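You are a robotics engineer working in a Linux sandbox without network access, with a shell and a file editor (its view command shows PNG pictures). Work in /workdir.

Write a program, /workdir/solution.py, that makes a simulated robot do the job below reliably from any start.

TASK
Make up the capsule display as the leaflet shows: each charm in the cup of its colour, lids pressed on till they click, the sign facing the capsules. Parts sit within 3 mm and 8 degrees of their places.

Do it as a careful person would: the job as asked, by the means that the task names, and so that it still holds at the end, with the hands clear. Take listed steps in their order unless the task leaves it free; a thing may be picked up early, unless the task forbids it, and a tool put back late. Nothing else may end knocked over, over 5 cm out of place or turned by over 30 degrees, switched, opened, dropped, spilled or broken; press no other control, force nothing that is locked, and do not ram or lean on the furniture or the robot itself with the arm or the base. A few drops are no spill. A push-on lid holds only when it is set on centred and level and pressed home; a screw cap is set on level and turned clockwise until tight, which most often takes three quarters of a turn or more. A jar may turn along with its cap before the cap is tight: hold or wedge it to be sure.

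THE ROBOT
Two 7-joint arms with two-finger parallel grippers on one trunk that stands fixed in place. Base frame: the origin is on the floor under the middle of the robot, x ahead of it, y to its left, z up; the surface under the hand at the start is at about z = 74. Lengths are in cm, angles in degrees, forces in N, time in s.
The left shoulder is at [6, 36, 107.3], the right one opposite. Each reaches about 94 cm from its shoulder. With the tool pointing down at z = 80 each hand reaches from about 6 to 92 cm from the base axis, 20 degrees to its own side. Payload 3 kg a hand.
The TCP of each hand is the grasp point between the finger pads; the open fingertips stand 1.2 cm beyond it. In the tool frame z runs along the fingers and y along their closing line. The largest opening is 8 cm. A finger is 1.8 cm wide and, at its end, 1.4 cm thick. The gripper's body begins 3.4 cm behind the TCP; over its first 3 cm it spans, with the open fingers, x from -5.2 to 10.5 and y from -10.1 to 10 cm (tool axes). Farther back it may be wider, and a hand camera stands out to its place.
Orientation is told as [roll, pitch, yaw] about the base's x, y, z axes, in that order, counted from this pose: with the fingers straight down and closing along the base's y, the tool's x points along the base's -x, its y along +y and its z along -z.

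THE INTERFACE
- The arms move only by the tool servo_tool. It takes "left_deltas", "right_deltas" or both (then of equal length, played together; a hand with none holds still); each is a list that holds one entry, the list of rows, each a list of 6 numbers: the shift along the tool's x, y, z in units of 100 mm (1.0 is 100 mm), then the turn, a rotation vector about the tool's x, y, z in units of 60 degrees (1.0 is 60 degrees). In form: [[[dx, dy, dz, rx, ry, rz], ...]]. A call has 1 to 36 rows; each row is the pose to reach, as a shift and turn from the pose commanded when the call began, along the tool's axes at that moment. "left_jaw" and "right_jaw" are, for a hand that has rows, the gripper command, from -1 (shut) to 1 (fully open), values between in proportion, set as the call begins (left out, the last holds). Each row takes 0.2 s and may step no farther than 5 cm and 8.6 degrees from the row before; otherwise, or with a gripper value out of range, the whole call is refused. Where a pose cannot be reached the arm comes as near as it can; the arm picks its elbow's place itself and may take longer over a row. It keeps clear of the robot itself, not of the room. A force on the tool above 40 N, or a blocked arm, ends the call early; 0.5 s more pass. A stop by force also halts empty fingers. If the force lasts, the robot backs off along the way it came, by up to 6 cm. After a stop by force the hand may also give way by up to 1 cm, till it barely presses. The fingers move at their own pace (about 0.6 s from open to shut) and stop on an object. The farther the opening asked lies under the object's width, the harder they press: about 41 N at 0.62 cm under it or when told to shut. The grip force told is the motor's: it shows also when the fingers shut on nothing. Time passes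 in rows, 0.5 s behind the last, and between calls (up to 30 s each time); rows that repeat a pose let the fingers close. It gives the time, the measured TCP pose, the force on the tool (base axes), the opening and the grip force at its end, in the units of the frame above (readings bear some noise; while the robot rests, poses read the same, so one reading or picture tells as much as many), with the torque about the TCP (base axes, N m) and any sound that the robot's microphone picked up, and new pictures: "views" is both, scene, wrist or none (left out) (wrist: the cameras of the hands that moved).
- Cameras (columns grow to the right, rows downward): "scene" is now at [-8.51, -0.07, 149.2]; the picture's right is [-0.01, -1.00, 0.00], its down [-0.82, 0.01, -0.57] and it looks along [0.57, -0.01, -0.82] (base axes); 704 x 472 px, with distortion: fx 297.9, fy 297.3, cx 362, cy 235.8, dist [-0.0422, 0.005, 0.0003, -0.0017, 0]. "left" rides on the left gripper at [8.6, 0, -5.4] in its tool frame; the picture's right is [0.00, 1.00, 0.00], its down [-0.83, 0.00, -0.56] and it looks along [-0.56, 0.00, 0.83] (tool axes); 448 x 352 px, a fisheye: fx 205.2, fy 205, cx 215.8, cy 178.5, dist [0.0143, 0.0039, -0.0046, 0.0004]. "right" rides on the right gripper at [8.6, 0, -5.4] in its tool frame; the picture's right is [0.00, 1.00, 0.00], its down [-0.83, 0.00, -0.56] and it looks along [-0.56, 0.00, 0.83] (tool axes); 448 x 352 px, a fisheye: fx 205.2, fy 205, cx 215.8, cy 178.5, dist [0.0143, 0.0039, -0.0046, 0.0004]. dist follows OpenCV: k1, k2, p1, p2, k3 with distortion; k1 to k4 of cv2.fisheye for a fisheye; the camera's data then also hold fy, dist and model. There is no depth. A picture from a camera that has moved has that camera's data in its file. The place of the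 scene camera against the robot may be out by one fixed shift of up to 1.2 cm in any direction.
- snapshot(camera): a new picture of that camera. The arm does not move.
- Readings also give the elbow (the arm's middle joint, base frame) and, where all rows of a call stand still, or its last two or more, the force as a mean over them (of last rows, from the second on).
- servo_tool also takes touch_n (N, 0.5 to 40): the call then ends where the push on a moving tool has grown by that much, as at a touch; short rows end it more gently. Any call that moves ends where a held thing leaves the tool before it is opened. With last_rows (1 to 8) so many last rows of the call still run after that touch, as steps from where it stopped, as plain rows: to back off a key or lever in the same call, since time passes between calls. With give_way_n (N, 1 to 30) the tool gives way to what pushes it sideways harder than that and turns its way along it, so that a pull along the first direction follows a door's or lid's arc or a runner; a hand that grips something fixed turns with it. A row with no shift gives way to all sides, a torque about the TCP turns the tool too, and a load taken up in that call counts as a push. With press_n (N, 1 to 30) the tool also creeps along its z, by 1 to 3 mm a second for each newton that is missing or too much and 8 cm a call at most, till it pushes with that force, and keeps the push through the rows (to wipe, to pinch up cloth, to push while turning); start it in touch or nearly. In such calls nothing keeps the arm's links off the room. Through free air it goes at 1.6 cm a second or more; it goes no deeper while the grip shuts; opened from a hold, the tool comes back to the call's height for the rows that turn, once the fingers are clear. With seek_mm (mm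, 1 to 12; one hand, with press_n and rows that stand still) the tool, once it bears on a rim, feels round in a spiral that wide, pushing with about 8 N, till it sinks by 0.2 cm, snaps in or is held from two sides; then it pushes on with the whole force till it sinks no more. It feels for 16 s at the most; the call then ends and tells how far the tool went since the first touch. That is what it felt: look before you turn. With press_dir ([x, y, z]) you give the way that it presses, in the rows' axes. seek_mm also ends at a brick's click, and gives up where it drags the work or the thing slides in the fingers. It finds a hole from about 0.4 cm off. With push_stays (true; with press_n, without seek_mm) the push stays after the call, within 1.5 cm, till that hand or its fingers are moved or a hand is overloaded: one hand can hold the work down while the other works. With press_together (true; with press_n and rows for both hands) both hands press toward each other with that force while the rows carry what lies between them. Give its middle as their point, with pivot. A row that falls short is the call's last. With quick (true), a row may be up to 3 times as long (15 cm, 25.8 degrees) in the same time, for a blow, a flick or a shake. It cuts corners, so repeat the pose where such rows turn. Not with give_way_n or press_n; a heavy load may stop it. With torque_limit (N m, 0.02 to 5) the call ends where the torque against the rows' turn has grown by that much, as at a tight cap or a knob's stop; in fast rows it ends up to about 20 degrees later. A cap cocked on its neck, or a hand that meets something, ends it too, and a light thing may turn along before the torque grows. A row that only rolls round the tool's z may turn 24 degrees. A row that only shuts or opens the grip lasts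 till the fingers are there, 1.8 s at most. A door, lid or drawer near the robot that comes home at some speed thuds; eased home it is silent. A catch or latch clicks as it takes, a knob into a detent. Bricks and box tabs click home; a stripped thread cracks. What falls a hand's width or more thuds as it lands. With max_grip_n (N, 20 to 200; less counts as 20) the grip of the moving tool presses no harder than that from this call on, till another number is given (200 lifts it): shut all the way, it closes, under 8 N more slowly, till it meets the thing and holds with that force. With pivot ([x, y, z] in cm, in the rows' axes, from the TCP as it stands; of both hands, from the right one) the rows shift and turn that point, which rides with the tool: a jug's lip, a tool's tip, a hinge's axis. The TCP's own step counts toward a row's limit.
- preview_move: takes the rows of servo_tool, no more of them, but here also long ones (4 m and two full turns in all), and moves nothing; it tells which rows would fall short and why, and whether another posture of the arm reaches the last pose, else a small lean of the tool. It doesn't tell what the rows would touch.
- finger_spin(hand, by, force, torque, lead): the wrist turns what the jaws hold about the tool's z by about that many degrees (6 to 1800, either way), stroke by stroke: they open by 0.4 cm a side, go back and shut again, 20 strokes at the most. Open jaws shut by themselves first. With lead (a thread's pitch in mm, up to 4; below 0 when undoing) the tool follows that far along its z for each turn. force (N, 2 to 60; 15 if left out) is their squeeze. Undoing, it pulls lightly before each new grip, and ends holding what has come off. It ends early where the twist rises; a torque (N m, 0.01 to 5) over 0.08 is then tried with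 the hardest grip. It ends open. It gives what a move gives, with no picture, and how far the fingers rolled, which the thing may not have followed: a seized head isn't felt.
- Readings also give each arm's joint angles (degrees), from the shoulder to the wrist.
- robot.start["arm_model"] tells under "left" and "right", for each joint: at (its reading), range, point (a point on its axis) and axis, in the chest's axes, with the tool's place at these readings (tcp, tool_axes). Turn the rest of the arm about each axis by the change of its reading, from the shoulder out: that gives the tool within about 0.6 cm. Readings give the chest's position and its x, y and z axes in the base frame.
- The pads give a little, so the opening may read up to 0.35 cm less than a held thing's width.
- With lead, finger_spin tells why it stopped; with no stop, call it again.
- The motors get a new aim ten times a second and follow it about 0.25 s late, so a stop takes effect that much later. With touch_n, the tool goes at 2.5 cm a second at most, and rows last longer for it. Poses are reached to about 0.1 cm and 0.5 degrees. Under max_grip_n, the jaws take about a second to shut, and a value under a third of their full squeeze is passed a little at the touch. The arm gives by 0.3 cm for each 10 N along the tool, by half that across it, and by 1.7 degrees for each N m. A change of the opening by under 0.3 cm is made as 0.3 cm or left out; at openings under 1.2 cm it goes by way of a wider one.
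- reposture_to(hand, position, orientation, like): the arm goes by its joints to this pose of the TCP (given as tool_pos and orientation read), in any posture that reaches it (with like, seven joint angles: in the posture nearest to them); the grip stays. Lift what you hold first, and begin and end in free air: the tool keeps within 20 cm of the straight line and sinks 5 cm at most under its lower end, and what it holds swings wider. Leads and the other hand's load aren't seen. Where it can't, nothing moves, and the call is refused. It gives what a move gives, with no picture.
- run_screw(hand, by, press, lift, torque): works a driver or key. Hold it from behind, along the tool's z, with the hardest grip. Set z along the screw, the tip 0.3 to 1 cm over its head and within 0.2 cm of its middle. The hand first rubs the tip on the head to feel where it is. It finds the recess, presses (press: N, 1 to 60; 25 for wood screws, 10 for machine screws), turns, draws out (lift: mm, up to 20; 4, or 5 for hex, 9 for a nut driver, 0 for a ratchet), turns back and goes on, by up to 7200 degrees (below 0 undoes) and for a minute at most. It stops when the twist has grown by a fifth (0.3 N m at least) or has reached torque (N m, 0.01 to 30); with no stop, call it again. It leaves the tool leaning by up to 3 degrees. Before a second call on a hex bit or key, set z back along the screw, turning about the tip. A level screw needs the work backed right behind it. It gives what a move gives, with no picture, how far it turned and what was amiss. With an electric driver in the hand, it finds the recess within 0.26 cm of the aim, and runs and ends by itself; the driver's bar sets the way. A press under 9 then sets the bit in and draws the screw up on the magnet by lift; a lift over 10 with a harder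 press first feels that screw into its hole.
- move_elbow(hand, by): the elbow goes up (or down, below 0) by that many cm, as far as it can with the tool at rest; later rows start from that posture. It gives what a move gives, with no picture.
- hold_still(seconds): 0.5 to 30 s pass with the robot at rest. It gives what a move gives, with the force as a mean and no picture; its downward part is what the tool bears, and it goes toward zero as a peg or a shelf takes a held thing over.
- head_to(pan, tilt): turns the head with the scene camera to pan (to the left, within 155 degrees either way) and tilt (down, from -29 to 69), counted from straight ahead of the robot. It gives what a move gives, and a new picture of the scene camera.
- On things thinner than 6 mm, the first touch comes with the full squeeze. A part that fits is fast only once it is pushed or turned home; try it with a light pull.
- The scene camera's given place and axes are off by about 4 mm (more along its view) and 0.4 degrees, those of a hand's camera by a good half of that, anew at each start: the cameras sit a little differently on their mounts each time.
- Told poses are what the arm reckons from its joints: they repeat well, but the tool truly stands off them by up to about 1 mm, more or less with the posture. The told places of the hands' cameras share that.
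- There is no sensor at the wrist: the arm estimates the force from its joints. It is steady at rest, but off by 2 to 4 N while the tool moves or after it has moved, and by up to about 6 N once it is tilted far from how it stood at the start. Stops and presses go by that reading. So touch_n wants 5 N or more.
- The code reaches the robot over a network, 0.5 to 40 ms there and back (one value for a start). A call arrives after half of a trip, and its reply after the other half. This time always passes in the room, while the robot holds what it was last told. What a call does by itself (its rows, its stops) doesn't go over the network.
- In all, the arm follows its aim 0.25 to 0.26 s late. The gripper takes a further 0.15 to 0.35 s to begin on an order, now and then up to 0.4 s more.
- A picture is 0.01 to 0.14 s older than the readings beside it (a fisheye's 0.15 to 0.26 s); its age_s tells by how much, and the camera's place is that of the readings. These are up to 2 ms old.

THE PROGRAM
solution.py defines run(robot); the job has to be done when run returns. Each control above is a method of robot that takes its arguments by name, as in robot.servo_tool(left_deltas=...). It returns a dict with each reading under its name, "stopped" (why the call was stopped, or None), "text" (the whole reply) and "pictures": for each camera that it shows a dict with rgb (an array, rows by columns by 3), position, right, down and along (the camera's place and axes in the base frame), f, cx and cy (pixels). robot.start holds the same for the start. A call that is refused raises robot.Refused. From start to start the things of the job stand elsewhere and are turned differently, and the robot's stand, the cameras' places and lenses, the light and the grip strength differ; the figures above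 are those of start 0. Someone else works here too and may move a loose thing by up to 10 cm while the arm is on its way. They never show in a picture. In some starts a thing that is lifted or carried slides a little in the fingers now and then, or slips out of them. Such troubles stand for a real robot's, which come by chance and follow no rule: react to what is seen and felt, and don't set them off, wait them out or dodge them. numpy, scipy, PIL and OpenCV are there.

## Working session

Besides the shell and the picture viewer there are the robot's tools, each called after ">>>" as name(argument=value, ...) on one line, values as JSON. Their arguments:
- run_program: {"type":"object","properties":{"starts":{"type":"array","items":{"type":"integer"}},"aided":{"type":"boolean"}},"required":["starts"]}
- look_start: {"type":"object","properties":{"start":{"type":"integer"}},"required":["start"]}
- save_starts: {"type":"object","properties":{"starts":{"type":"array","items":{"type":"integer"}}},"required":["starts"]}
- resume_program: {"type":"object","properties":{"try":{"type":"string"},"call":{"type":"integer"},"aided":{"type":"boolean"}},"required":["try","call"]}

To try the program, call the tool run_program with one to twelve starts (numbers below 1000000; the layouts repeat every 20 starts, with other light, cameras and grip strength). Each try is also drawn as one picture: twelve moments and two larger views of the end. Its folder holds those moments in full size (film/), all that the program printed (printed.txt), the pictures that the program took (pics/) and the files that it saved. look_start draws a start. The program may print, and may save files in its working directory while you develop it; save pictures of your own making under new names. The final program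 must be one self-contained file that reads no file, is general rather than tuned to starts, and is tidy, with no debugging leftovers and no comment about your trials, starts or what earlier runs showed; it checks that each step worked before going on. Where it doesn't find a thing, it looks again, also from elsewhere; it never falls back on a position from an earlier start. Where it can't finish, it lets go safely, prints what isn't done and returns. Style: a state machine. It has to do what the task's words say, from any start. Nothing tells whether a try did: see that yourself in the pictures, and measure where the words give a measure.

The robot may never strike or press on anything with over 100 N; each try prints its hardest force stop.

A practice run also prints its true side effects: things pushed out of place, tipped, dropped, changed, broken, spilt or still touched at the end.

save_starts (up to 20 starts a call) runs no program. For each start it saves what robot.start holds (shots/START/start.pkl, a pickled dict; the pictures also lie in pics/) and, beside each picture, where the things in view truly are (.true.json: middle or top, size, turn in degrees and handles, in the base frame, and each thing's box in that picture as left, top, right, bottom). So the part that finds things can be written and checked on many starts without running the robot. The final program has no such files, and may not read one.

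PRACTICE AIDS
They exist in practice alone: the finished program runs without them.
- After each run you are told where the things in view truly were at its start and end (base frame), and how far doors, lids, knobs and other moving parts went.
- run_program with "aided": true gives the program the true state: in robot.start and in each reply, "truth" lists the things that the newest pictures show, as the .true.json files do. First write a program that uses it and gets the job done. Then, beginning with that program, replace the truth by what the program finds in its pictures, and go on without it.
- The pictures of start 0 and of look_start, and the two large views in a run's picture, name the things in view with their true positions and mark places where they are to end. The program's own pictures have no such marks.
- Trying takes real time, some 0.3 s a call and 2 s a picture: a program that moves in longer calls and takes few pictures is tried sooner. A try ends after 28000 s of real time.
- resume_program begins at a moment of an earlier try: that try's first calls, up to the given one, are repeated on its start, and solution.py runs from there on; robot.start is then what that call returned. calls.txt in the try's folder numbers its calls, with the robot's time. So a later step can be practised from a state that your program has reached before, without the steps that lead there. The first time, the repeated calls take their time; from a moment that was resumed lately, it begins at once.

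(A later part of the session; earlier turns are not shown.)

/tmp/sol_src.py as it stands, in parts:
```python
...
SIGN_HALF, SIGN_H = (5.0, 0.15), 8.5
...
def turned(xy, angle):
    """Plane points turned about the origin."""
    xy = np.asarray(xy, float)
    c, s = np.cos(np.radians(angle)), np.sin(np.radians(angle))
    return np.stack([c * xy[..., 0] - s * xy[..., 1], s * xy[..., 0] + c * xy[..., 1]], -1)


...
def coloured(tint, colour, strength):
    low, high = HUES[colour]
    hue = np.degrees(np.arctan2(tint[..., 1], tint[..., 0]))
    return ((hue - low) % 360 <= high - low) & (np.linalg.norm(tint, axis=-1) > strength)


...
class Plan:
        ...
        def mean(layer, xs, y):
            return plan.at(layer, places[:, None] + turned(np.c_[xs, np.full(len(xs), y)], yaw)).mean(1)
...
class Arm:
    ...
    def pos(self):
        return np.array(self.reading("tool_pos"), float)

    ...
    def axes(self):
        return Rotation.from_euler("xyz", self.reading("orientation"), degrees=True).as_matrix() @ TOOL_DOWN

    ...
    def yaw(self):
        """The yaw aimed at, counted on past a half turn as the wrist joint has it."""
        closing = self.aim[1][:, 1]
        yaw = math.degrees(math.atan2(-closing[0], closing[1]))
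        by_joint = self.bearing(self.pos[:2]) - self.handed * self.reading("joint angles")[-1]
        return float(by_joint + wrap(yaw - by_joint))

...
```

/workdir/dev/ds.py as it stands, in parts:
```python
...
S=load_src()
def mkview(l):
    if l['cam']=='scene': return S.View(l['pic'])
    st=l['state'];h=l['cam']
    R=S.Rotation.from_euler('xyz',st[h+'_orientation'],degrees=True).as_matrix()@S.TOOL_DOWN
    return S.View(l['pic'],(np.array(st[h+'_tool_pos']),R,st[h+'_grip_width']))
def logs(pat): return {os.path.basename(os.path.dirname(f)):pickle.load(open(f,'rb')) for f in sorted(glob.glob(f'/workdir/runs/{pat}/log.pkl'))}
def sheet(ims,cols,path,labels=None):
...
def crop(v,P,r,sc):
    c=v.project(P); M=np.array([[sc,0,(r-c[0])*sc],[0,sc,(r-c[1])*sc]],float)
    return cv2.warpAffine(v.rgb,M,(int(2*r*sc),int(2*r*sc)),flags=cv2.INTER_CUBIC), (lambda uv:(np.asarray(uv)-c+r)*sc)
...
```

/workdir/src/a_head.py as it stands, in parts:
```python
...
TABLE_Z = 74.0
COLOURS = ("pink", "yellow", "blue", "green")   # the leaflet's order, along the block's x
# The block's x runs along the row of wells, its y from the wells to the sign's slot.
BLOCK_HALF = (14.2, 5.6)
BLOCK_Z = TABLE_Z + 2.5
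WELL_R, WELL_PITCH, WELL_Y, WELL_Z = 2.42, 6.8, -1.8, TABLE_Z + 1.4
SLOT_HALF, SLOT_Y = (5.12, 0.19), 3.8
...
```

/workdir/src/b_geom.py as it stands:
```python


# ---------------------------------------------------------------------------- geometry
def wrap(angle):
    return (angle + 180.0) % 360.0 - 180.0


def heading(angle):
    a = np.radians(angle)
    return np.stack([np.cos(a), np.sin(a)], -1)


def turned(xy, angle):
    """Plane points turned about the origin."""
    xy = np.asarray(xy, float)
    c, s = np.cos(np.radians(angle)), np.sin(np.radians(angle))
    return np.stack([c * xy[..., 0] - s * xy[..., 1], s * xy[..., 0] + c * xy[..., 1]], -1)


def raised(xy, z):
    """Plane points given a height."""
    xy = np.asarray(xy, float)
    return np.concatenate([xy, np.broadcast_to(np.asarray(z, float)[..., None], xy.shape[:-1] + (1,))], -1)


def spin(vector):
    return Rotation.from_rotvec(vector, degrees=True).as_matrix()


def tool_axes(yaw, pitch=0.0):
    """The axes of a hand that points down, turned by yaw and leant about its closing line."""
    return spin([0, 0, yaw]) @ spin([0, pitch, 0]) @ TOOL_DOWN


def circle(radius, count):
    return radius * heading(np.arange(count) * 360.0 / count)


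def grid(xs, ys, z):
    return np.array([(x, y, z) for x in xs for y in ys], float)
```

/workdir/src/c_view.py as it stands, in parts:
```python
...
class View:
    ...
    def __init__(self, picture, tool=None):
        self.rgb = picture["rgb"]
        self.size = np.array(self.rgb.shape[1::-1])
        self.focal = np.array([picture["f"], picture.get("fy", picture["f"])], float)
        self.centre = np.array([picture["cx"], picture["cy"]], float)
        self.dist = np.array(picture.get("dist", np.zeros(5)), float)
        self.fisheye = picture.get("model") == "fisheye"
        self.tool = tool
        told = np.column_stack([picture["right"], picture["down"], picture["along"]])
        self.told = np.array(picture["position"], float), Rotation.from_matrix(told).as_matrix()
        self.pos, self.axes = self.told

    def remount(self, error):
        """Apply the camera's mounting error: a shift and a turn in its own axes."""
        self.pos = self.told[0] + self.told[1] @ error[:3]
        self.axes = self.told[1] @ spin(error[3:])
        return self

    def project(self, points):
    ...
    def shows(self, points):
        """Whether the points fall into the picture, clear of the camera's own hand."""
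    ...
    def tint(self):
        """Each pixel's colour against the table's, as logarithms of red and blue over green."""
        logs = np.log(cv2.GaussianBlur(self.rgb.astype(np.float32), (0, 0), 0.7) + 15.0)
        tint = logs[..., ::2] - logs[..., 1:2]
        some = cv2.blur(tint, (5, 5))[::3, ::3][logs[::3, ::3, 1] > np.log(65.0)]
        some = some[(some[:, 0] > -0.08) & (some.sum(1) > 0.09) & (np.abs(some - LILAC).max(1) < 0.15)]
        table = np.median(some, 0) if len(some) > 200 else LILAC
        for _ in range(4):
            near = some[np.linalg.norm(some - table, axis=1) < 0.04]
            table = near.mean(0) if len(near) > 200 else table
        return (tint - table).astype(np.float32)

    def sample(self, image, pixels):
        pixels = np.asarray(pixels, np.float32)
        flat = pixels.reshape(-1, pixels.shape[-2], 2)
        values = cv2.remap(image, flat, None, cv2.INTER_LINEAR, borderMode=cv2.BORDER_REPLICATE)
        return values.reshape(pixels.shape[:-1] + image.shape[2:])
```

View /workdir/v/a.png

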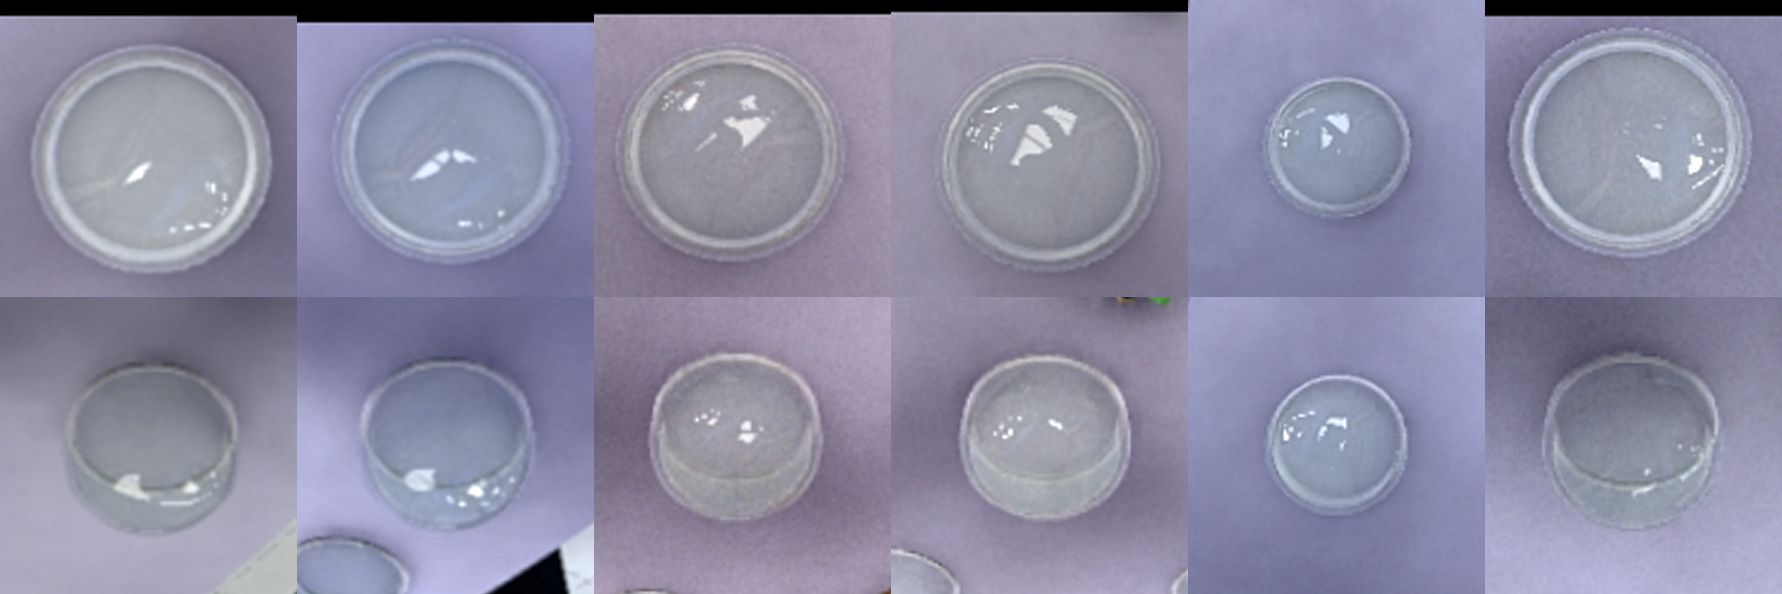

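View /workdir/v/b.png

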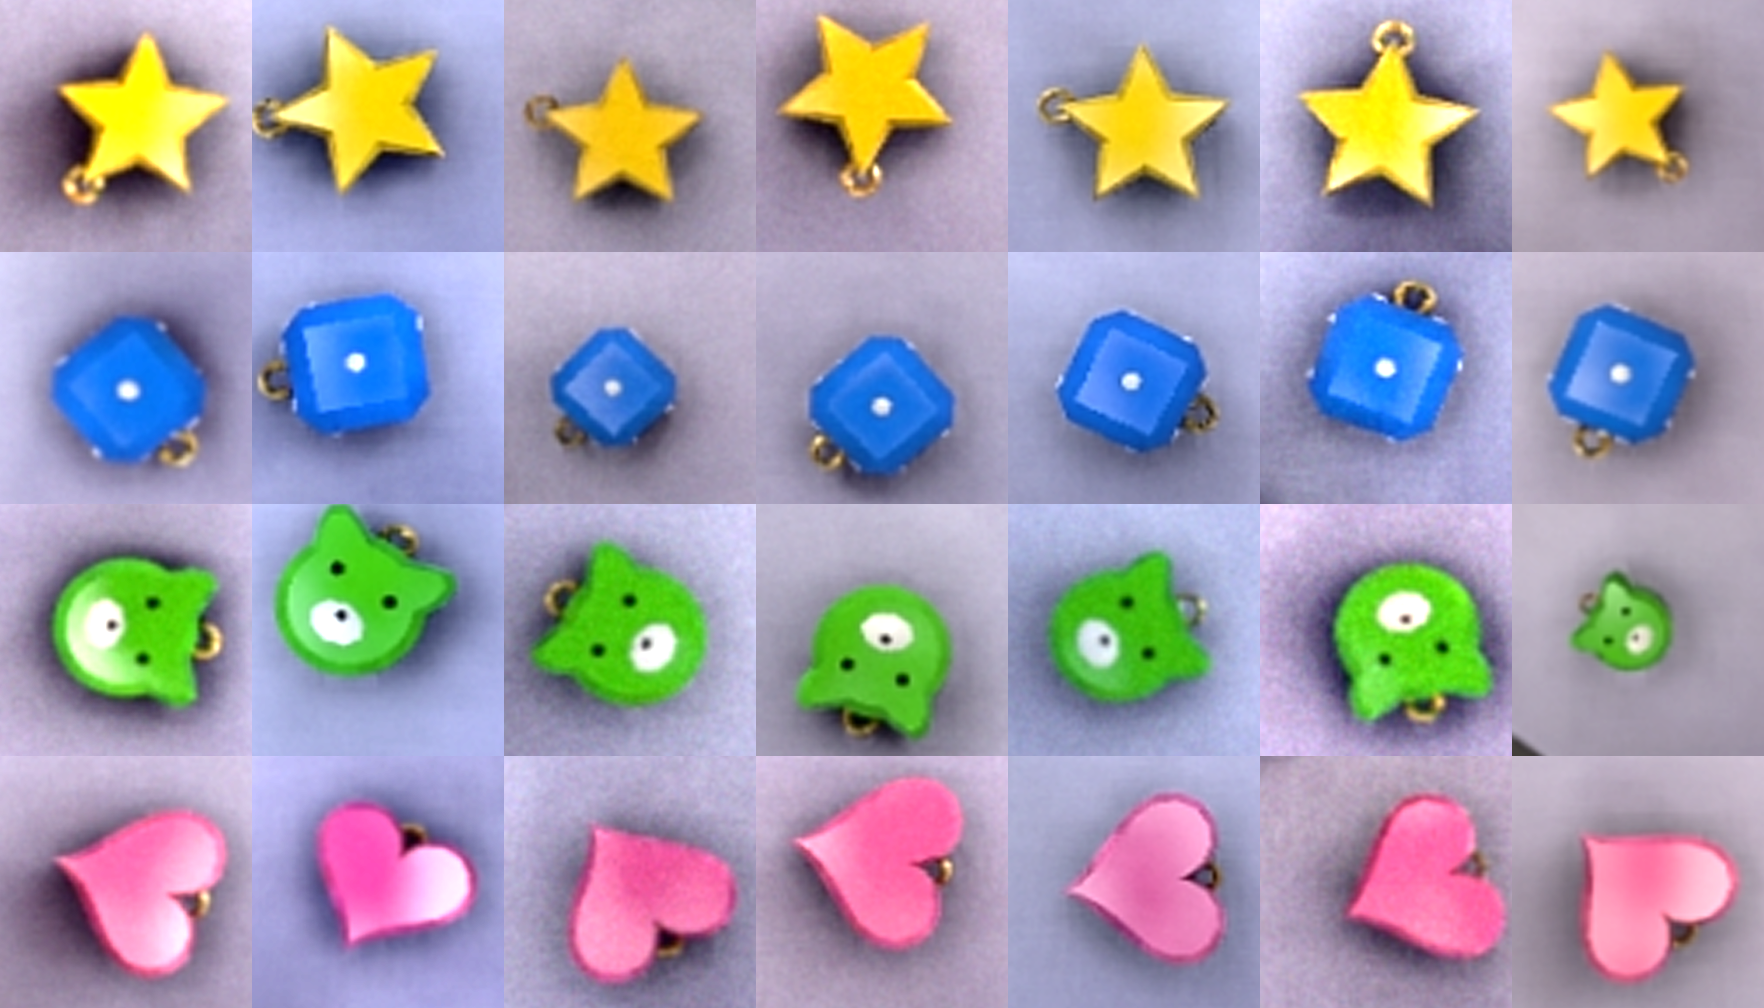

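```bash
cd /workdir && cat > src/d2_fit.py <<'E'


# ---------------------------------------------------------------------------- measuring things
# Mixes of red, green and blue that are high on a thing and low beside it.
MIXES = {"pink": (1.0, -1.0, 0.0), "yellow": (0.7, 0.3, -0.9), "blue": (-1.0, 0.1, 0.8), "green": (-0.4, 1.0, -0.6),
         "teal": (-1.0, 0.7, 0.3), "clear": (-1.2, 3.0, -1.6), "dark": (-0.4, -0.4, -0.2), "bright": (0.4, 0.4, 0.2)}


class Solid:
    """A thing's shape as a stack of rings, and lines marked on it, in its own axes."""

    def __init__(self, rings, colour, marks=()):
        rings = np.array([0 * rings[0] + rings[0].mean(0), *rings, 0 * rings[-1] + rings[-1].mean(0)])
        self.rings, self.colour = rings, colour
        self.along = np.roll(rings, -1, 1) - rings
        self.middles = rings + self.along / 2
        self.normals = unit(np.cross(self.along[:-1] + self.along[1:], np.diff(self.middles, axis=0)))
        self.marks = [(line + (np.roll(line, -1, 0) - line) / 2, np.roll(line, -1, 0) - line, mix) for line, mix in marks]

    def edges(self, eye):
        """The lines seen from the eye: their points, directions, outward sides and colour mix."""
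        lines = [(points, along, np.cross(along, (0, 0, 1.0)), mix) for points, along, mix in self.marks]
        if self.colour:
            facing = np.sum(self.normals * (eye - self.middles[:-1]), -1) > 0
            rim = facing[:-1] != facing[1:]
            outward = self.normals[:-1] + self.normals[1:]
            lines.append((self.middles[1:-1][rim], self.along[1:-1][rim], outward[rim], self.colour))
        return lines


def stacked(outline, profile):
    return [raised(np.asarray(outline) * scale, z) for scale, z in profile]


def polygon(corners, spacing):
    """Evenly spaced points round a polygon."""
    corners = np.asarray(corners, float)
    return np.vstack([np.linspace(a, b, max(1, round(np.linalg.norm(b - a) / spacing)), endpoint=False)
                      for a, b in zip(corners, np.roll(corners, -1, 0))])


def rectangle(half, spacing):
    return polygon(np.array(half) * [(1, -1), (1, 1), (-1, 1), (-1, -1)], spacing)


def well_place(colour):
    return np.array([(COLOURS.index(colour) - 1.5) * WELL_PITCH, WELL_Y])


def block_solid(empty_wells=COLOURS, slot=True):
    marks = [(raised(well_place(colour) + circle(WELL_R, 40), BLOCK_H), "dark") for colour in empty_wells]
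    marks += [(raised(rectangle(SLOT_HALF, 0.3) + (0, SLOT_Y), BLOCK_H), "dark")] * slot
    return Solid(stacked(rectangle(BLOCK_HALF, 0.5), [(1, 0), (1, BLOCK_H)]), "yellow", marks)


def placed(points, pose):
    """Points of a thing in the base frame; a pose is x, y, z, roll, pitch and yaw."""
    return points @ attitude(pose).T + pose[:3]


def attitude(pose):
    return Rotation.from_euler("xyz", pose[3:], degrees=True).as_matrix()


def standing(xy, z, yaw=0.0):
    return np.array([xy[0], xy[1], z, 0.0, 0.0, yaw])


def trace(view, solid, pose, reach):
    """Search across each line of the solid for its edge in the picture."""
    found, steps = [], np.arange(-reach - 1.0, reach + 1.01, 0.5)
    eye = (view.pos - pose[:3]) @ attitude(pose)
    for points, along, outward, mix in solid.edges(eye):
        pixels = view.project(placed(points, pose))
        across = unit(view.project(placed(points + 0.01 * along, pose)) - pixels)[:, ::-1] * (1, -1)
        across *= np.sign(np.sum(across * (view.project(placed(points + 0.01 * outward, pose)) - pixels), 1))[:, None]
        shown = view.shows(placed(points, pose))
        if not shown.any():
            continue
        points, pixels, across = points[shown], pixels[shown], across[shown]
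        levels = view.sample(view.mix(mix), pixels[:, None] + steps[:, None] * across[:, None])
        fall = -ndimage.gaussian_filter1d(levels, max(1.4, reach / 3), axis=1, order=1, mode="nearest")
        rows = np.arange(len(points))
        peak = 2 + np.argmax(fall[:, 2:-2] * (1 - 0.4 * (steps[2:-2] / reach) ** 2), 1)
        before, top, after = fall[rows, peak - 1], fall[rows, peak], fall[rows, peak + 1]
        offset = steps[peak] + 0.5 * np.clip((after - before) / np.maximum(4 * top - 2 * before - 2 * after, 1e-6), -1, 1)
        weight = np.clip(top / max(np.percentile(top, 75), 1.0), 0.0, 1.0)
        found.append(np.c_[points, across, np.sum(pixels * across, 1) + offset, weight, top])
    return np.vstack(found) if found else np.zeros((0, 8))


def fit(views, solid, pose, free=(0, 1), reaches=(12, 6, 3, 2), mount=None):
    """Move a pose, and the camera's mount if given, till the solid's lines lie on the pictures' edges.

    Gives the pose and the share of the lines that then lie on a clear edge.
    """
    pose, free = np.array(pose, float), list(free)

    def misses(values):
        pose[free] = values[:len(free)]
        if mount is not None:
            mount[:] = values[len(free):]
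            for view in views:
                view.remount(mount)
        return np.concatenate([np.sum(view.project(placed(e[:, :3], pose)) * e[:, 3:5], 1) - e[:, 5]
                               for view, e in zip(views, edges)])

    def costs(values, scale):
        miss = misses(values) / scale
        pulls = [] if mount is None else 0.5 * values[len(free):] / MOUNT_SPREAD
        return np.r_[np.sign(miss) * np.sqrt(np.log1p(miss ** 2) * found[:, 6]), pulls]

    for reach in reaches:
        edges = [trace(view, solid, pose, reach) for view in views]
        found = np.vstack(edges)
        if len(found) < 12:
            return pose, 0.0
        start = pose[free] if mount is None else np.r_[pose[free], mount]
        miss = misses(least_squares(costs, start, args=(max(0.6, reach / 4),), x_scale="jac", max_nfev=12, ftol=1e-4).x)
    return pose, float(np.mean((np.abs(miss) < 0.9) & (found[:, 7] > 0.8)))
E
python - <<'E'
s=open('/workdir/src/c_view.py').read()
s=s.replace('''    def sample(self''','''    def mix(self, name):
        return cv2.transform(self.soft, np.array([MIXES[name]]))

    def sample(self''').replace('''        logs = np.log(cv2.GaussianBlur(self.rgb.astype(np.float32), (0, 0), 0.7) + 15.0)
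''','''        logs = np.log(self.soft + 15.0)
''').replace('''        self.size = np''','''        self.soft = cv2.GaussianBlur(self.rgb.astype(np.float32), (0, 0), 0.7)
        self.size = np''')
open('/workdir/src/c_view.py','w').write(s)
s=open('/workdir/src/b_geom.py').read()
s=s.replace('''def heading(''','''def unit(vectors):
    return vectors / (np.linalg.norm(vectors, axis=-1, keepdims=True) + 1e-12)


def heading(''')
open('/workdir/src/b_geom.py','w').write(s)
h=open('/workdir/src/a_head.py').read()
h=h.replace("BLOCK_HALF = (14.2, 5.6)\nBLOCK_Z = TABLE_Z + 2.5","BLOCK_HALF, BLOCK_H = (14.2, 5.6), 2.5\nBLOCK_Z = TABLE_Z + BLOCK_H")
h+="MOUNT_SPREAD = np.array([0.3, 0.3, 0.3, 0.3, 0.3, 0.3])\n"
open('/workdir/src/a_head.py','w').write(h)
E
cat >> dev/ds.py <<'E'
def calib(log,hand,verbose=False):
    ls=[l for l in log if l['cam']==hand and l['tag']=='block']; vs=[mkview(l) for l in ls]
    tb=[t for t in log[0]['truth'] if 'block' in t['name']][0]
    m=np.zeros(6); pose=S.standing(np.array(tb['centre'][:2])+[0.5,-0.5],74,tb['yaw']+1)
    pose,q=S.fit(vs,S.block_solid(),pose,(0,1,5),(20,12))
    pose,q=S.fit(vs,S.block_solid(),pose,(0,1,5),(10,6,3,2),mount=m)
    return m,pose,q,vs,tb
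def overlay(v,solid,pose,sc=2,reach=2,box=None):
    im=cv2.resize(np.clip(v.rgb*(150/np.median(v.rgb)),0,255).astype(np.uint8),None,fx=sc,fy=sc,interpolation=cv2.INTER_CUBIC)
    e=S.trace(v,solid,pose,reach); uv=v.project(S.placed(e[:,:3],pose)); d=e[:,5]-(uv*e[:,3:5]).sum(1)
    for p,n,dd,w in zip(uv,e[:,3:5],d,e[:,6]):
        cv2.circle(im,tuple(np.rint(((p+.5)*sc-.5)*4).astype(int)),3,(255,0,0) if abs(dd)>0.9 else (0,0,0) if w<0.2 else (0,255,255),-1,cv2.LINE_AA,2)
    if box:
        c=v.project(S.placed(solid.rings.mean((0,1)),pose))*sc; M=np.array([[1,0,box*sc-c[0]],[0,1,box*sc-c[1]]])
        im=cv2.warpAffine(im,np.rint(M),(2*box*sc,2*box*sc))
    return im
E
cat > /tmp/a.py <<'E'
import sys; sys.path.insert(0,'/workdir/dev')
from ds import *
np.set_printoptions(precision=3,suppress=True,linewidth=200)
L=logs('00[78]_start*'); ims=[]; M={}
for k,log in L.items():
    for h in S.HANDS:
        t0=time.time(); m,pose,q,vs,tb=calib(log,h); dt=time.time()-t0; M[k,h]=m
        per=[S.fit([v],S.block_solid(),pose,(0,1,5),(3,2))[0]-pose for v in vs]
        print(k,h,m,'d',(pose[:2]-tb['centre'][:2]),'%.2f'%(pose[5]-tb['yaw']),'q %.2f'%q,'%.1fs'%dt,'per',np.abs(per).max(0)[[0,1,5]])
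    if len(ims)<4: ims+=[overlay(v,S.block_solid(),pose) for v in vs[:2]]
pickle.dump(M,open('/workdir/dev/mounts.pkl','wb'))
sheet(ims,2,'/workdir/v/a.png')
E
python /tmp/a.py
```

```text
007_start25 left [-0.113  0.057 -0.128  0.094  0.019  0.289] d [-0.043 -0.028] -0.33 q 1.00 0.5s per [0.017 0.024 0.121]
007_start25 right [ 0.028 -0.316  0.052 -0.045  0.114 -0.176] d [-0.067 -0.063] 0.20 q 0.94 0.6s per [0.043 0.033 0.125]
008_start18 left [0.217 0.188 0.455 0.321 0.302 0.006] d [-0.006  0.141] -0.25 q 0.96 0.7s per [0.082 0.052 0.136]
008_start18 right [ 0.002 -0.063 -0.025 -0.094  0.094 -0.039] d [-0.061  0.   ] -0.43 q 0.97 0.5s per [0.062 0.023 0.126]
008_start36 left [ 0.031 -0.065 -0.083 -0.153  0.2    0.037] d [-0.073  0.026] 0.54 q 0.95 0.6s per [0.012 0.077 0.027]
008_start36 right [ 0.197 -0.1   -0.283 -0.426  0.328 -0.582] d [-0.026 -0.094] 1.20 q 0.92 0.5s per [0.012 0.096 0.106]
008_start43 left [ 0.146  0.368  0.19  -0.027 -0.585  1.181] d [ 0.122 -0.036] -1.51 q 0.99 0.7s per [0.021 0.027 0.1  ]
008_start43 right [ 0.118  0.092 -0.624 -0.066  0.236 -0.658] d [ 0.154 -0.025] 0.41 q 0.87 0.6s per [0.072 0.055 0.078]
008_start51 left [ 0.03   0.282 -0.557 -0.181 -0.292  0.441] d [ 0.008 -0.053] -0.18 q 1.00 0.4s per [0.023 0.028 0.101]
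008_start51 right [ 0.004 -0.011 -0.09  -0.113 -0.05   0.307] d [ 0.006 -0.001] -0.43 q 0.97 0.6s per [0.035 0.015 0.099]
008_start64 left [-0.336  0.097 -0.31  -0.447  0.063  0.276] d [0.051 0.076] -0.50 q 0.99 0.6s per [0.009 0.049 0.072]
008_start64 right [ 0.063 -0.049  0.176 -0.021 -0.314  0.25 ] d [ 0.056 -0.11 ] -0.52 q 0.98 0.6s per [0.025 0.038 0.08 ]
008_start9 left [ 0.152  0.115 -0.144 -0.133  0.203 -0.501] d [-0.053  0.041] 0.15 q 1.00 0.5s per [0.027 0.013 0.144]
008_start9 right [-0.035  0.159 -0.026 -0.162  0.15  -0.543] d [-0.064  0.003] 0.70 q 0.98 0.5s per [0.024 0.044 0.126]
```

View /workdir/v/a.png

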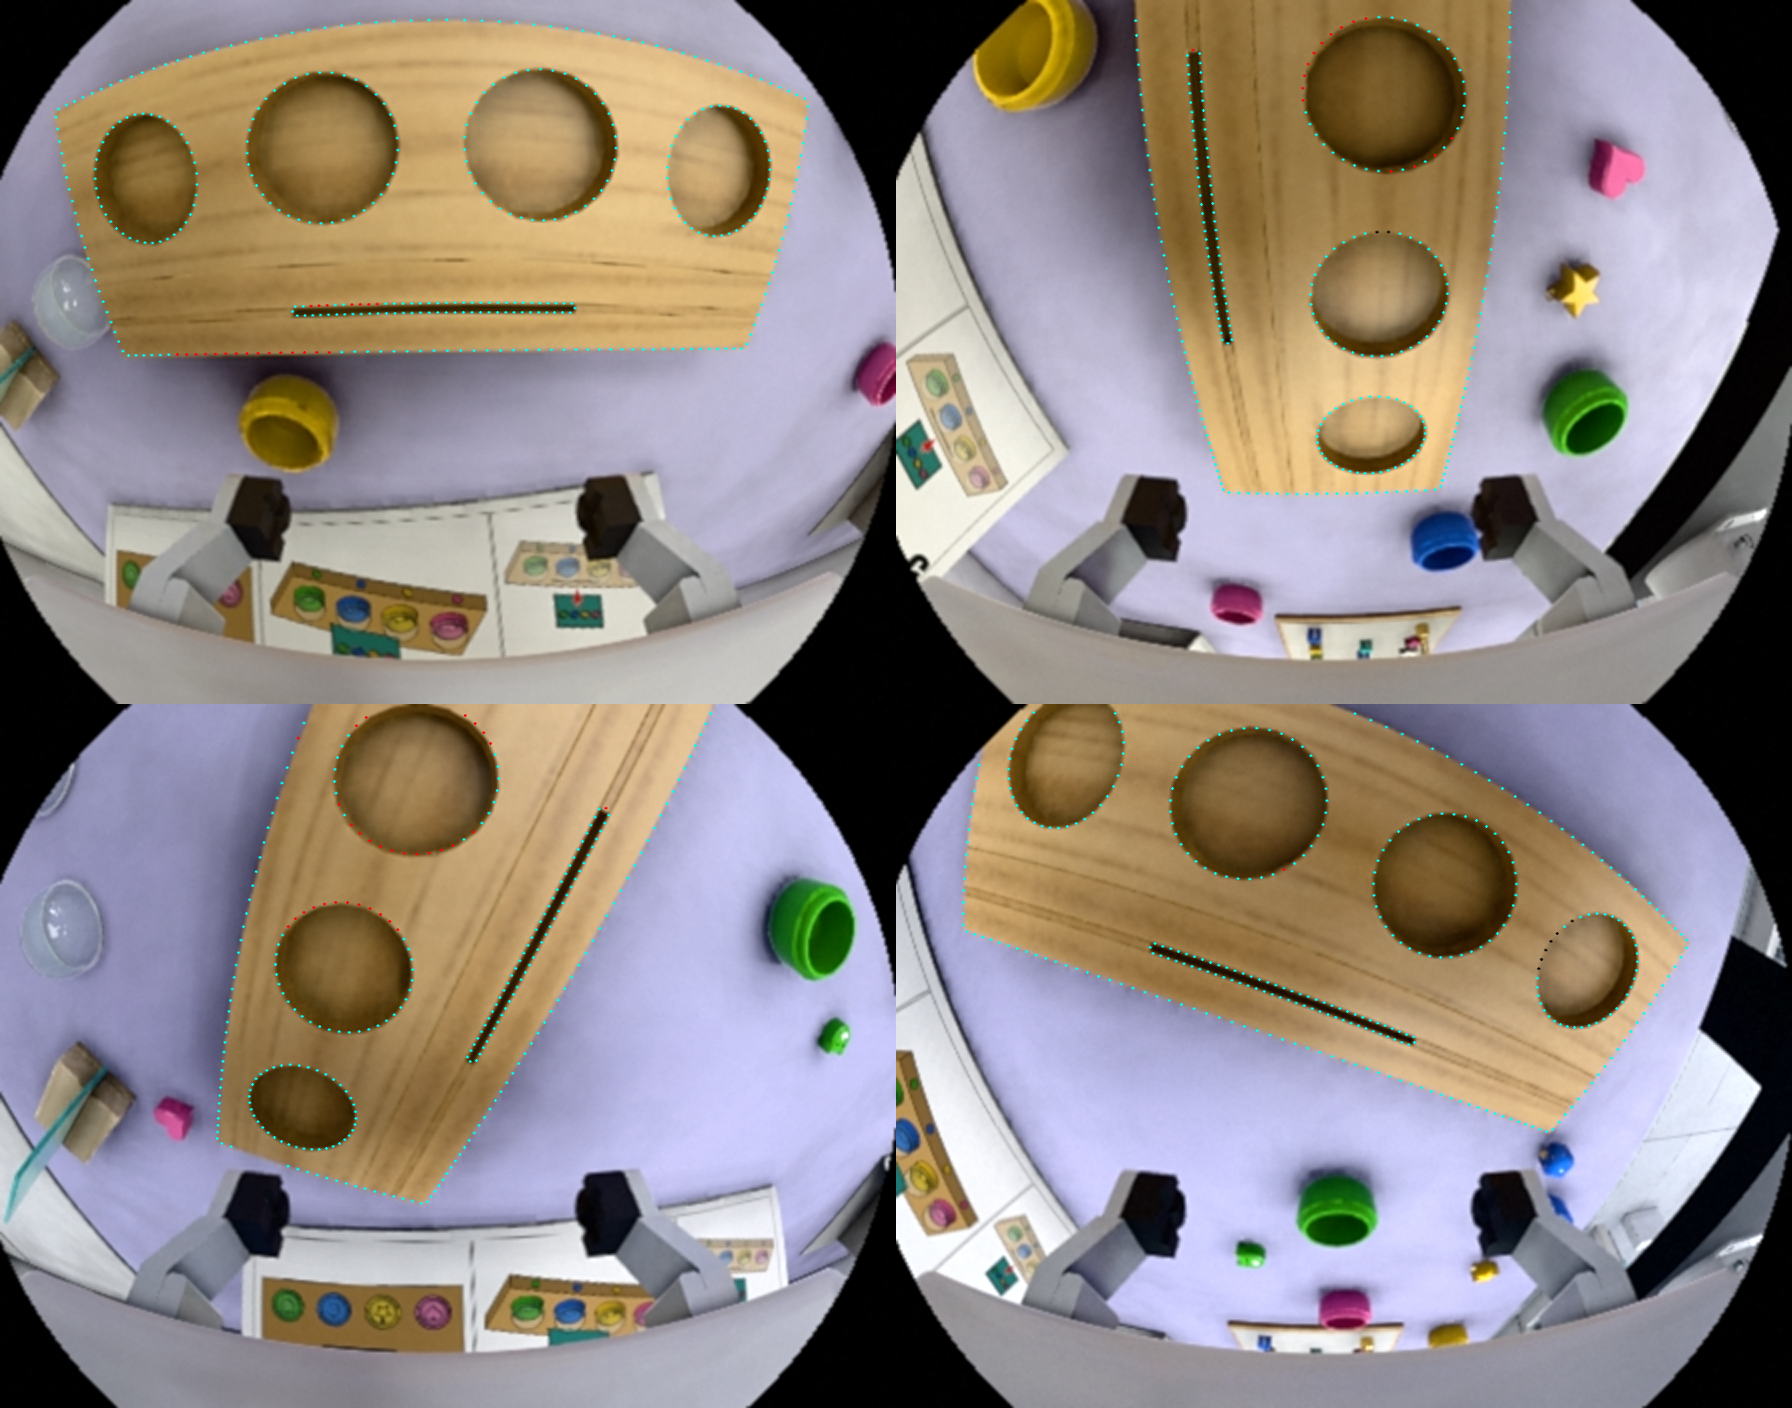

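```bash
cd /workdir && sed -i "s/l\['tag'\]=='block'\]; vs/l['tag'] in('block','high')]; vs/" dev/ds.py && python /tmp/a.py
```

```text
007_start25 left [-0.125  0.074 -0.125  0.158  0.079  0.265] d [-0.043 -0.03 ] -0.28 q 0.94 0.8s per [0.017 0.02  0.107]
007_start25 right [-0.012 -0.319  0.052 -0.05   0.06   0.306] d [-0.065 -0.065] -0.23 q 0.91 1.0s per [0.048 0.042 0.114]
008_start18 left [0.176 0.204 0.464 0.402 0.385 0.231] d [-0.004  0.137] -0.42 q 0.95 1.0s per [0.083 0.072 0.127]
008_start18 right [-0.008 -0.066 -0.022 -0.101  0.186 -0.139] d [-0.061 -0.001] -0.31 q 0.97 0.8s per [0.061 0.045 0.116]
008_start36 left [ 0.013 -0.029 -0.072 -0.005  0.246  0.119] d [-0.073  0.02 ] 0.49 q 0.92 0.9s per [0.012 0.068 0.091]
008_start36 right [ 0.217 -0.068 -0.273 -0.307 -0.057  0.093] d [-0.027 -0.098] 0.43 q 0.90 0.8s per [0.017 0.102 0.105]
008_start43 left [0.041 0.41  0.189 0.201 0.298 0.014] d [ 0.139 -0.008] -0.04 q 0.95 1.0s per [0.034 0.05  0.069]
008_start43 right [ 0.141  0.158 -0.609  0.172  0.047 -0.487] d [ 0.154 -0.026] 0.15 q 0.89 1.0s per [0.084 0.049 0.137]
008_start51 left [ 0.02   0.271 -0.564 -0.227 -0.142  0.212] d [ 0.008 -0.055] 0.09 q 0.95 0.9s per [0.025 0.029 0.107]
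008_start51 right [ 0.008 -0.026 -0.087 -0.153  0.178 -0.217] d [0.006 0.001] 0.13 q 0.95 0.9s per [0.035 0.076 0.109]
008_start64 left [-0.396  0.112 -0.303 -0.397  0.555 -0.264] d [0.05  0.074] 0.21 q 0.94 0.9s per [0.02  0.054 0.061]
008_start64 right [-0.002 -0.104  0.159 -0.25   0.038  0.072] d [ 0.055 -0.109] -0.19 q 0.95 0.9s per [0.026 0.049 0.089]
008_start9 left [ 0.13   0.132 -0.141 -0.067  0.216 -0.329] d [-0.053  0.039] 0.01 q 0.94 1.0s per [0.028 0.043 0.133]
008_start9 right [-0.033  0.193 -0.022 -0.037 -0.152  0.08 ] d [-0.063 -0.002] 0.01 q 0.92 1.0s per [0.023 0.055 0.116]
```

```bash
cd /workdir && cat > /tmp/a.py <<'E'
import sys; sys.path.insert(0,'/workdir/dev')
from ds import *
np.set_printoptions(precision=3,suppress=True,linewidth=200)
L=logs('00[78]_start*'); M=pickle.load(open('/workdir/dev/mounts.pkl','rb'))
g=np.arange(-1.8,1.8,0.01); XY=np.stack(np.meshgrid(g,-g),-1)
ims=[]
for n,col,z in(('star','yellow',75.1),('dice','blue',75.4),('bear','green',75.1),('heart','pink',75.1)):
    acc=[];ref=None
    for k in L:
        for l in L[k]:
            if l['tag']=='nadir %s charm'%n:
                v=mkview(l).remount(M[k,l['cam']]); t=l['thing']
                if v.pos[2]>88: continue
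                c=np.array(t['centre'][:2]); sh=np.zeros(2)
                for it in range(2):
                    im=v.sample(v.rgb.astype(np.float32),v.project(S.raised(c+S.turned(XY+sh,t['yaw']),z)))
                    m=im@S.MIXES[col]; m=m>0.35*np.percentile(m,95)+0.65*np.percentile(m,30)
                    m=S.ndimage.binary_fill_holes(S.ndimage.binary_opening(m,iterations=8))
                    cen=XY[m].mean(0)
                    if it==0: sh=cen; acc.append(sh)
                ref=im*150/np.median(im) if ref is None else ref+im*150/np.median(im)
    print(n,'centroid offset',np.mean(acc,0),np.std(acc,0))
    im=np.clip(ref/len(acc),0,255).astype(np.uint8); im=cv2.resize(im,None,fx=1.25,fy=1.25)
    for a in np.arange(-1.5,1.6,0.5):
        p=int((a+1.8)*125); im[p]=im[p]*0.7; im[:,p]=im[:,p]*0.7
    ims.append(im)
for n in('star','dice','bear','heart'):
    k='008_start51'; l=[l for l in L[k] if l['tag']=='pre %s charm'%n][0]
    v=mkview(l); c,_=crop(v,np.r_[l['thing']['centre'][:2],74.7],30,7.5); ims.append(c.astype(float)*170/np.median(c))
sheet(ims,4,'/workdir/v/a.png')
E
python /tmp/a.py
```

```text
star centroid offset [ 0.023 -0.117] [0.064 0.056]
dice centroid offset [-0.045  0.023] [0.094 0.034]
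bear centroid offset [-0.039  0.04 ] [0.057 0.081]
heart centroid offset [0.004 0.27 ] [0.055 0.071]
```

View /workdir/v/a.png

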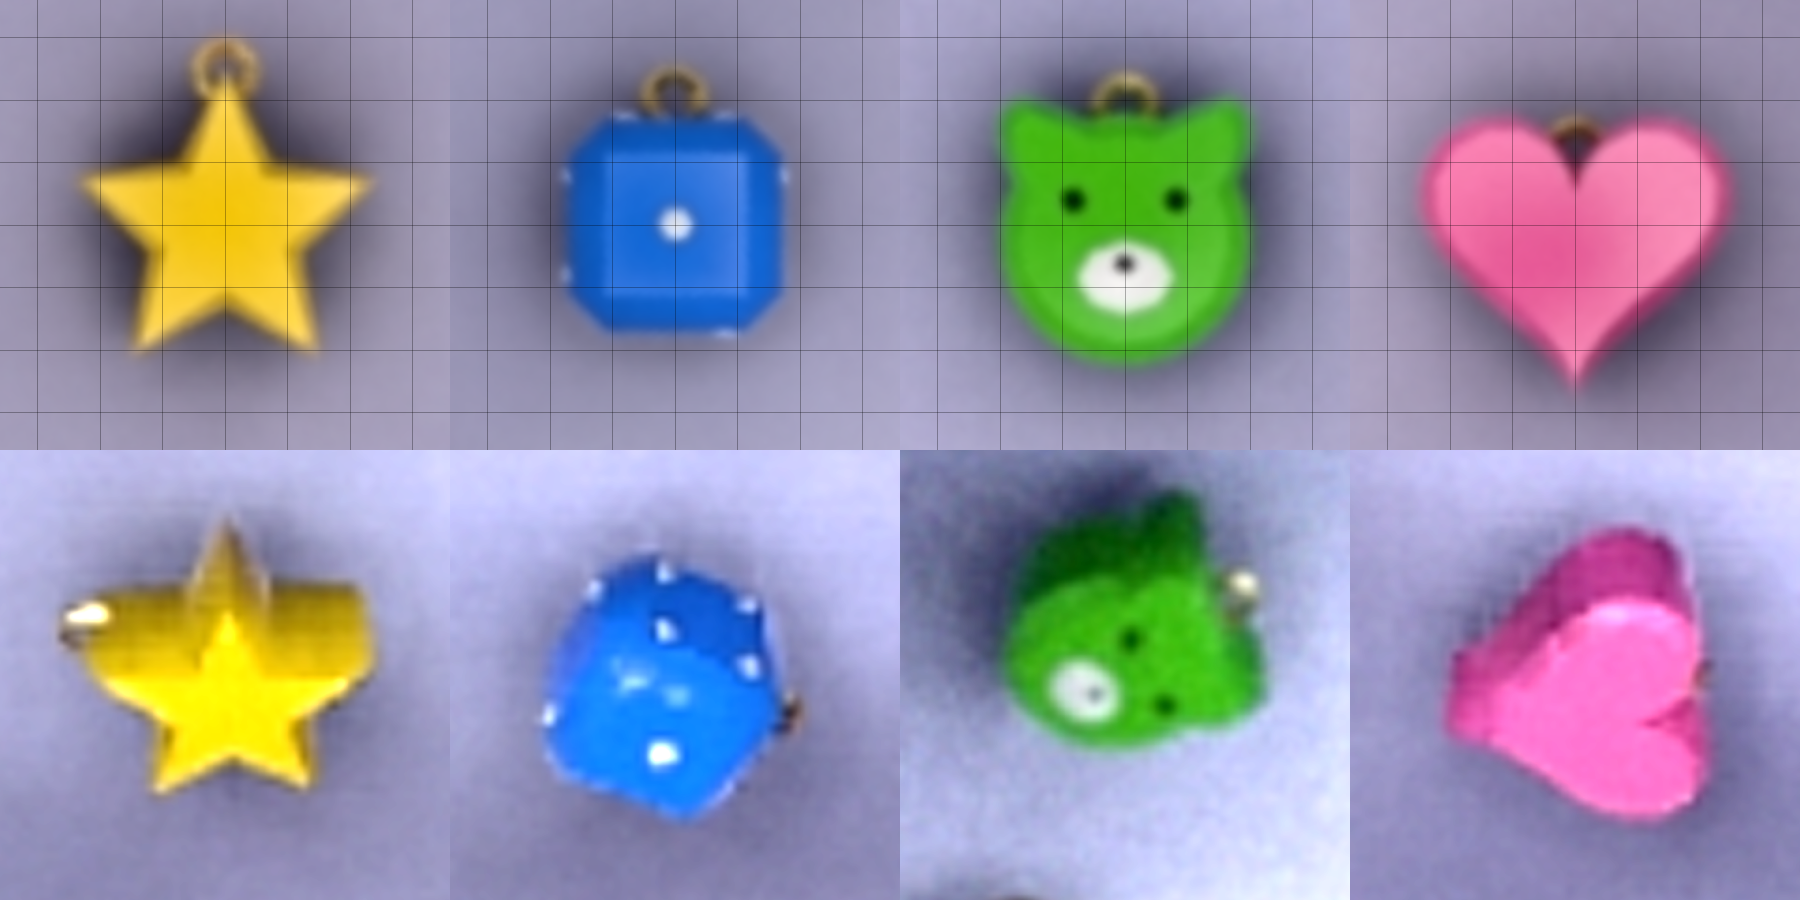

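```bash
cd /workdir && cat > src/d3_shapes.py <<'E'


def heart_outline():
    t = -np.linspace(0, 2 * np.pi, 64, endpoint=False)
    y = 13 * np.cos(t) - 5 * np.cos(2 * t) - 2 * np.cos(3 * t) - np.cos(4 * t)
    return 0.075 * np.c_[16 * np.sin(t) ** 3, y + 1.3]


def bear_outline():
    angle = np.arange(0, 360, 6.0)
    return heading(angle) * (1.0 + 0.38 * np.exp(-((np.abs(angle - 90) - 39) / 12.0) ** 2))[:, None]


def star_outline():
    return polygon(heading(90 + 36.0 * np.arange(10)) * np.tile([1.25, 0.58], 5)[:, None], 0.12)


def dice_outline():
    return polygon(np.vstack([turned([(0.85, -0.57), (0.85, 0.57)], 90 * k) for k in range(4)]), 0.12)


BEVELLED = [(0.92, 0.0), (1.0, 0.12), (1.0, 1.18), (0.92, 1.3)]
CHARMS = {
    "pink": Solid(stacked(heart_outline(), BEVELLED), "pink"),
    "yellow": Solid(stacked(star_outline(), BEVELLED), "yellow"),
    "blue": Solid(stacked(dice_outline(), [(0.72, 0.0), (1.0, 0.28), (1.0, 1.42), (0.72, 1.7)]), "blue"),
    "green": Solid(stacked(bear_outline(), BEVELLED), "green"),
}
CUP_PROFILE = [(1.75, 0.0), (2.1, 0.4), (2.3, 1.1), (2.35, 2.1), (2.15, 2.65), (2.08, 2.7)]
CUPS = {colour: Solid(stacked(circle(1.0, 60), CUP_PROFILE), colour) for colour in COLOURS}
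LID_PROFILE = [(2.35, 0.0), (2.38, 0.7), (2.2, 1.4), (1.7, 2.1), (0.9, 2.5), (0.3, 2.6)]
LID = Solid(stacked(circle(1.0, 60), LID_PROFILE), "clear")
LID_RING = Solid(stacked(circle(1.0, 60), LID_PROFILE), None, [(raised(circle(2.14, 60), 0.0), "dark")])
SIGN = Solid([np.insert(rectangle((SIGN_HALF[0], SIGN_H / 2), 0.25) + (0, SIGN_H / 2), 1, y, axis=1)
              for y in (SIGN_HALF[1], -SIGN_HALF[1])], "teal")
E
cat > /tmp/a.py <<'E'
import sys; sys.path.insert(0,'/workdir/dev')
from ds import *
np.set_printoptions(precision=3,suppress=True,linewidth=200)
L=logs('00[78]_start*'); M=pickle.load(open('/workdir/dev/mounts.pkl','rb'))
CH={'heart':'pink','star':'yellow','dice':'blue','bear':'green'}
res={}; ims={}; rr={}
for k,log in L.items():
    for i,l in enumerate(log):
        if not l['tag'].startswith('nadir'): continue
        t=l['thing']; n=t['name']; out=[]
        v=mkview(l).remount(M[k,l['cam']]); v2=mkview(log[i+1]).remount(M[k,l['cam']])
        pose=S.standing(t['centre'][:2],74,t['yaw'])
        if 'cup' in n:
            tt=v.sample(v.tint,v.project(S.raised(pose[:2]+S.circle(2.1,20),76.6))); col=max(S.COLOURS,key=lambda c:S.coloured(tt,c,0.3).sum()); so=[S.CUPS[col]]*2; fr=(0,1)
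        elif 'lid' in n: so=[S.LID_RING,S.LID]; fr=(0,1)
        else: so=[S.CHARMS[CH[n.split()[0]]]]*2; fr=(0,1,5)
        p1,q1=S.fit([v],so[0],pose,fr,(6,3,2)); p2,q2=S.fit([v2],so[1],pose,fr,(6,3,2))
        d=(p2-p1); dl=d[:2]@v2.tool[1][:2,:2]
        res.setdefault(n,[]).append([*S.turned(p1[:2]-pose[:2],-t['yaw']),p1[5]-pose[5],q1,*dl,d[5],q2])
        for vv,s_,tag in((v,so[0],'nadir'),(v2,so[1],'pre')):
            e=S.trace(vv,s_,p1,3); uv=vv.project(S.placed(e[:,:3],p1)); dd=(e[:,5]-(uv*e[:,3:5]).sum(1))*np.linalg.norm(vv.pos-p1[:3])/205
            for z,x in zip(e[:,2].round(2),dd): rr.setdefault((n,tag,z),[]).append(x)
        if len(ims.setdefault(n,[]))<(4 if 'capsule' in n else 2) and (i%3==0 or 'charm' in n): ims[n]+=[overlay(v,so[0],p1,3,box=55),overlay(v2,so[1],p1,3,box=55)]
for n,r in res.items():
    r=np.array(r); print(n,len(r),'\n med',np.median(r,0),'\n mad',1.48*np.median(np.abs(r-np.median(r,0)),0),'\n max',np.abs(r-np.median(r,0)).max(0))
for k in sorted(rr): print(k,len(rr[k]),'%.3f'%np.median(rr[k]),end=' | ')
sheet(sum(ims.values(),[]),4,'/workdir/v/a.png')
E
python /tmp/a.py
```

```text
capsule cup 28 
 med [-0.007 -0.017  0.     0.588  0.046 -0.009  0.     0.867] 
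 mad [0.081 0.085 0.    0.105 0.06  0.04  0.    0.062] 
 max [0.202 0.121 0.    0.412 0.132 0.119 0.    0.867]
heart charm 7 
 med [-0.005  0.076 -0.868  0.656 -0.112 -0.01   1.433  0.812] 
 mad [0.084 0.061 0.355 0.069 0.074 0.013 0.609 0.046] 
 max [0.085 0.132 1.551 0.219 0.078 0.103 2.431 0.141]
star charm 7 
 med [ 0.044 -0.123 -0.358  0.971 -0.064 -0.008  0.267  0.8  ] 
 mad [0.062 0.069 0.197 0.021 0.061 0.033 0.279 0.211] 
 max [0.147 0.095 0.704 0.243 0.123 0.069 1.255 0.171]
bear charm 7 
 med [-0.06  -0.05   2.12   0.883  0.02   0.065 -1.962  0.617] 
 mad [0.053 0.105 2.084 0.049 0.081 0.054 8.986 0.049] 
 max [0.109 0.136 2.943 0.183 0.102 0.076 9.535 0.1  ]
dice charm 7 
 med [-0.039  0.033  0.579  1.     0.002 -0.021 -1.498  0.673] 
 mad [0.089 0.031 0.403 0.    0.064 0.008 2.897 0.114] 
 max [0.137 0.05  0.942 0.115 0.105 0.039 6.216 0.173]
capsule lid 28 
 med [ 0.018 -0.015  0.     0.975 -0.045  0.021  0.     0.633] 
 mad [0.09  0.059 0.    0.037 0.105 0.041 0.    0.111] 
 max [0.259 0.178 0.    0.425 0.166 0.08  0.    0.3  ]
('bear charm', 'nadir', np.float64(0.12)) 23 -0.157 | ('bear charm', 'nadir', np.float64(1.18)) 397 -0.011 | ('bear charm', 'pre', np.float64(0.0)) 26 -0.105 | ('bear charm', 'pre', np.float64(0.12)) 172 -0.117 | ('bear charm', 'pre', np.float64(1.18)) 125 -0.028 | ('bear charm', 'pre', np.float64(1.3)) 97 -0.022 | ('capsule cup', 'nadir', np.float64(2.1)) 1590 0.030 | ('capsule cup', 'pre', np.float64(0.4)) 477 0.034 | ('capsule cup', 'pre', np.float64(1.1)) 180 0.033 | ('capsule cup', 'pre', np.float64(2.1)) 250 -0.003 | ('capsule cup', 'pre', np.float64(2.65)) 773 -0.047 | ('capsule lid', 'nadir', np.float64(0.0)) 1680 -0.015 | ('capsule lid', 'pre', np.float64(0.0)) 645 -0.016 | ('capsule lid', 'pre', np.float64(0.7)) 233 -0.029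 | ('capsule lid', 'pre', np.float64(1.4)) 308 0.014 | ('capsule lid', 'pre', np.float64(2.1)) 494 0.123 | ('dice charm', 'nadir', np.float64(1.42)) 364 -0.014 | ('dice charm', 'pre', np.float64(0.28)) 173 -0.096 | ('dice charm', 'pre', np.float64(1.42)) 148 -0.029 | ('dice charm', 'pre', np.float64(1.7)) 43 -0.008 | ('heart charm', 'nadir', np.float64(0.0)) 1 0.181 | ('heart charm', 'nadir', np.float64(0.12)) 16 0.005 | ('heart charm', 'nadir', np.float64(1.18)) 429 0.030 | ('heart charm', 'nadir', np.float64(1.3)) 2 -0.105 | ('heart charm', 'pre', np.float64(0.0)) 107 -0.057 | ('heart charm', 'pre', np.float64(0.12)) 101 -0.080 | ('heart charm', 'pre', np.float64(1.18)) 101 0.043 | ('heart charm', 'pre', np.float64(1.3)) 139 0.065 | ('star charm', 'nadir', np.float64(0.12)) 14 0.013 | ('star charm', 'nadir', np.float64(1.18)) 476 0.016 | ('star charm', 'pre', np.float64(0.0)) 112 -0.070 | ('star charm', 'pre', np.float64(0.12)) 147 -0.010 | ('star charm', 'pre', np.float64(1.18)) 77 0.049 | ('star charm', 'pre', np.float64(1.3)) 154 0.008 | 
```

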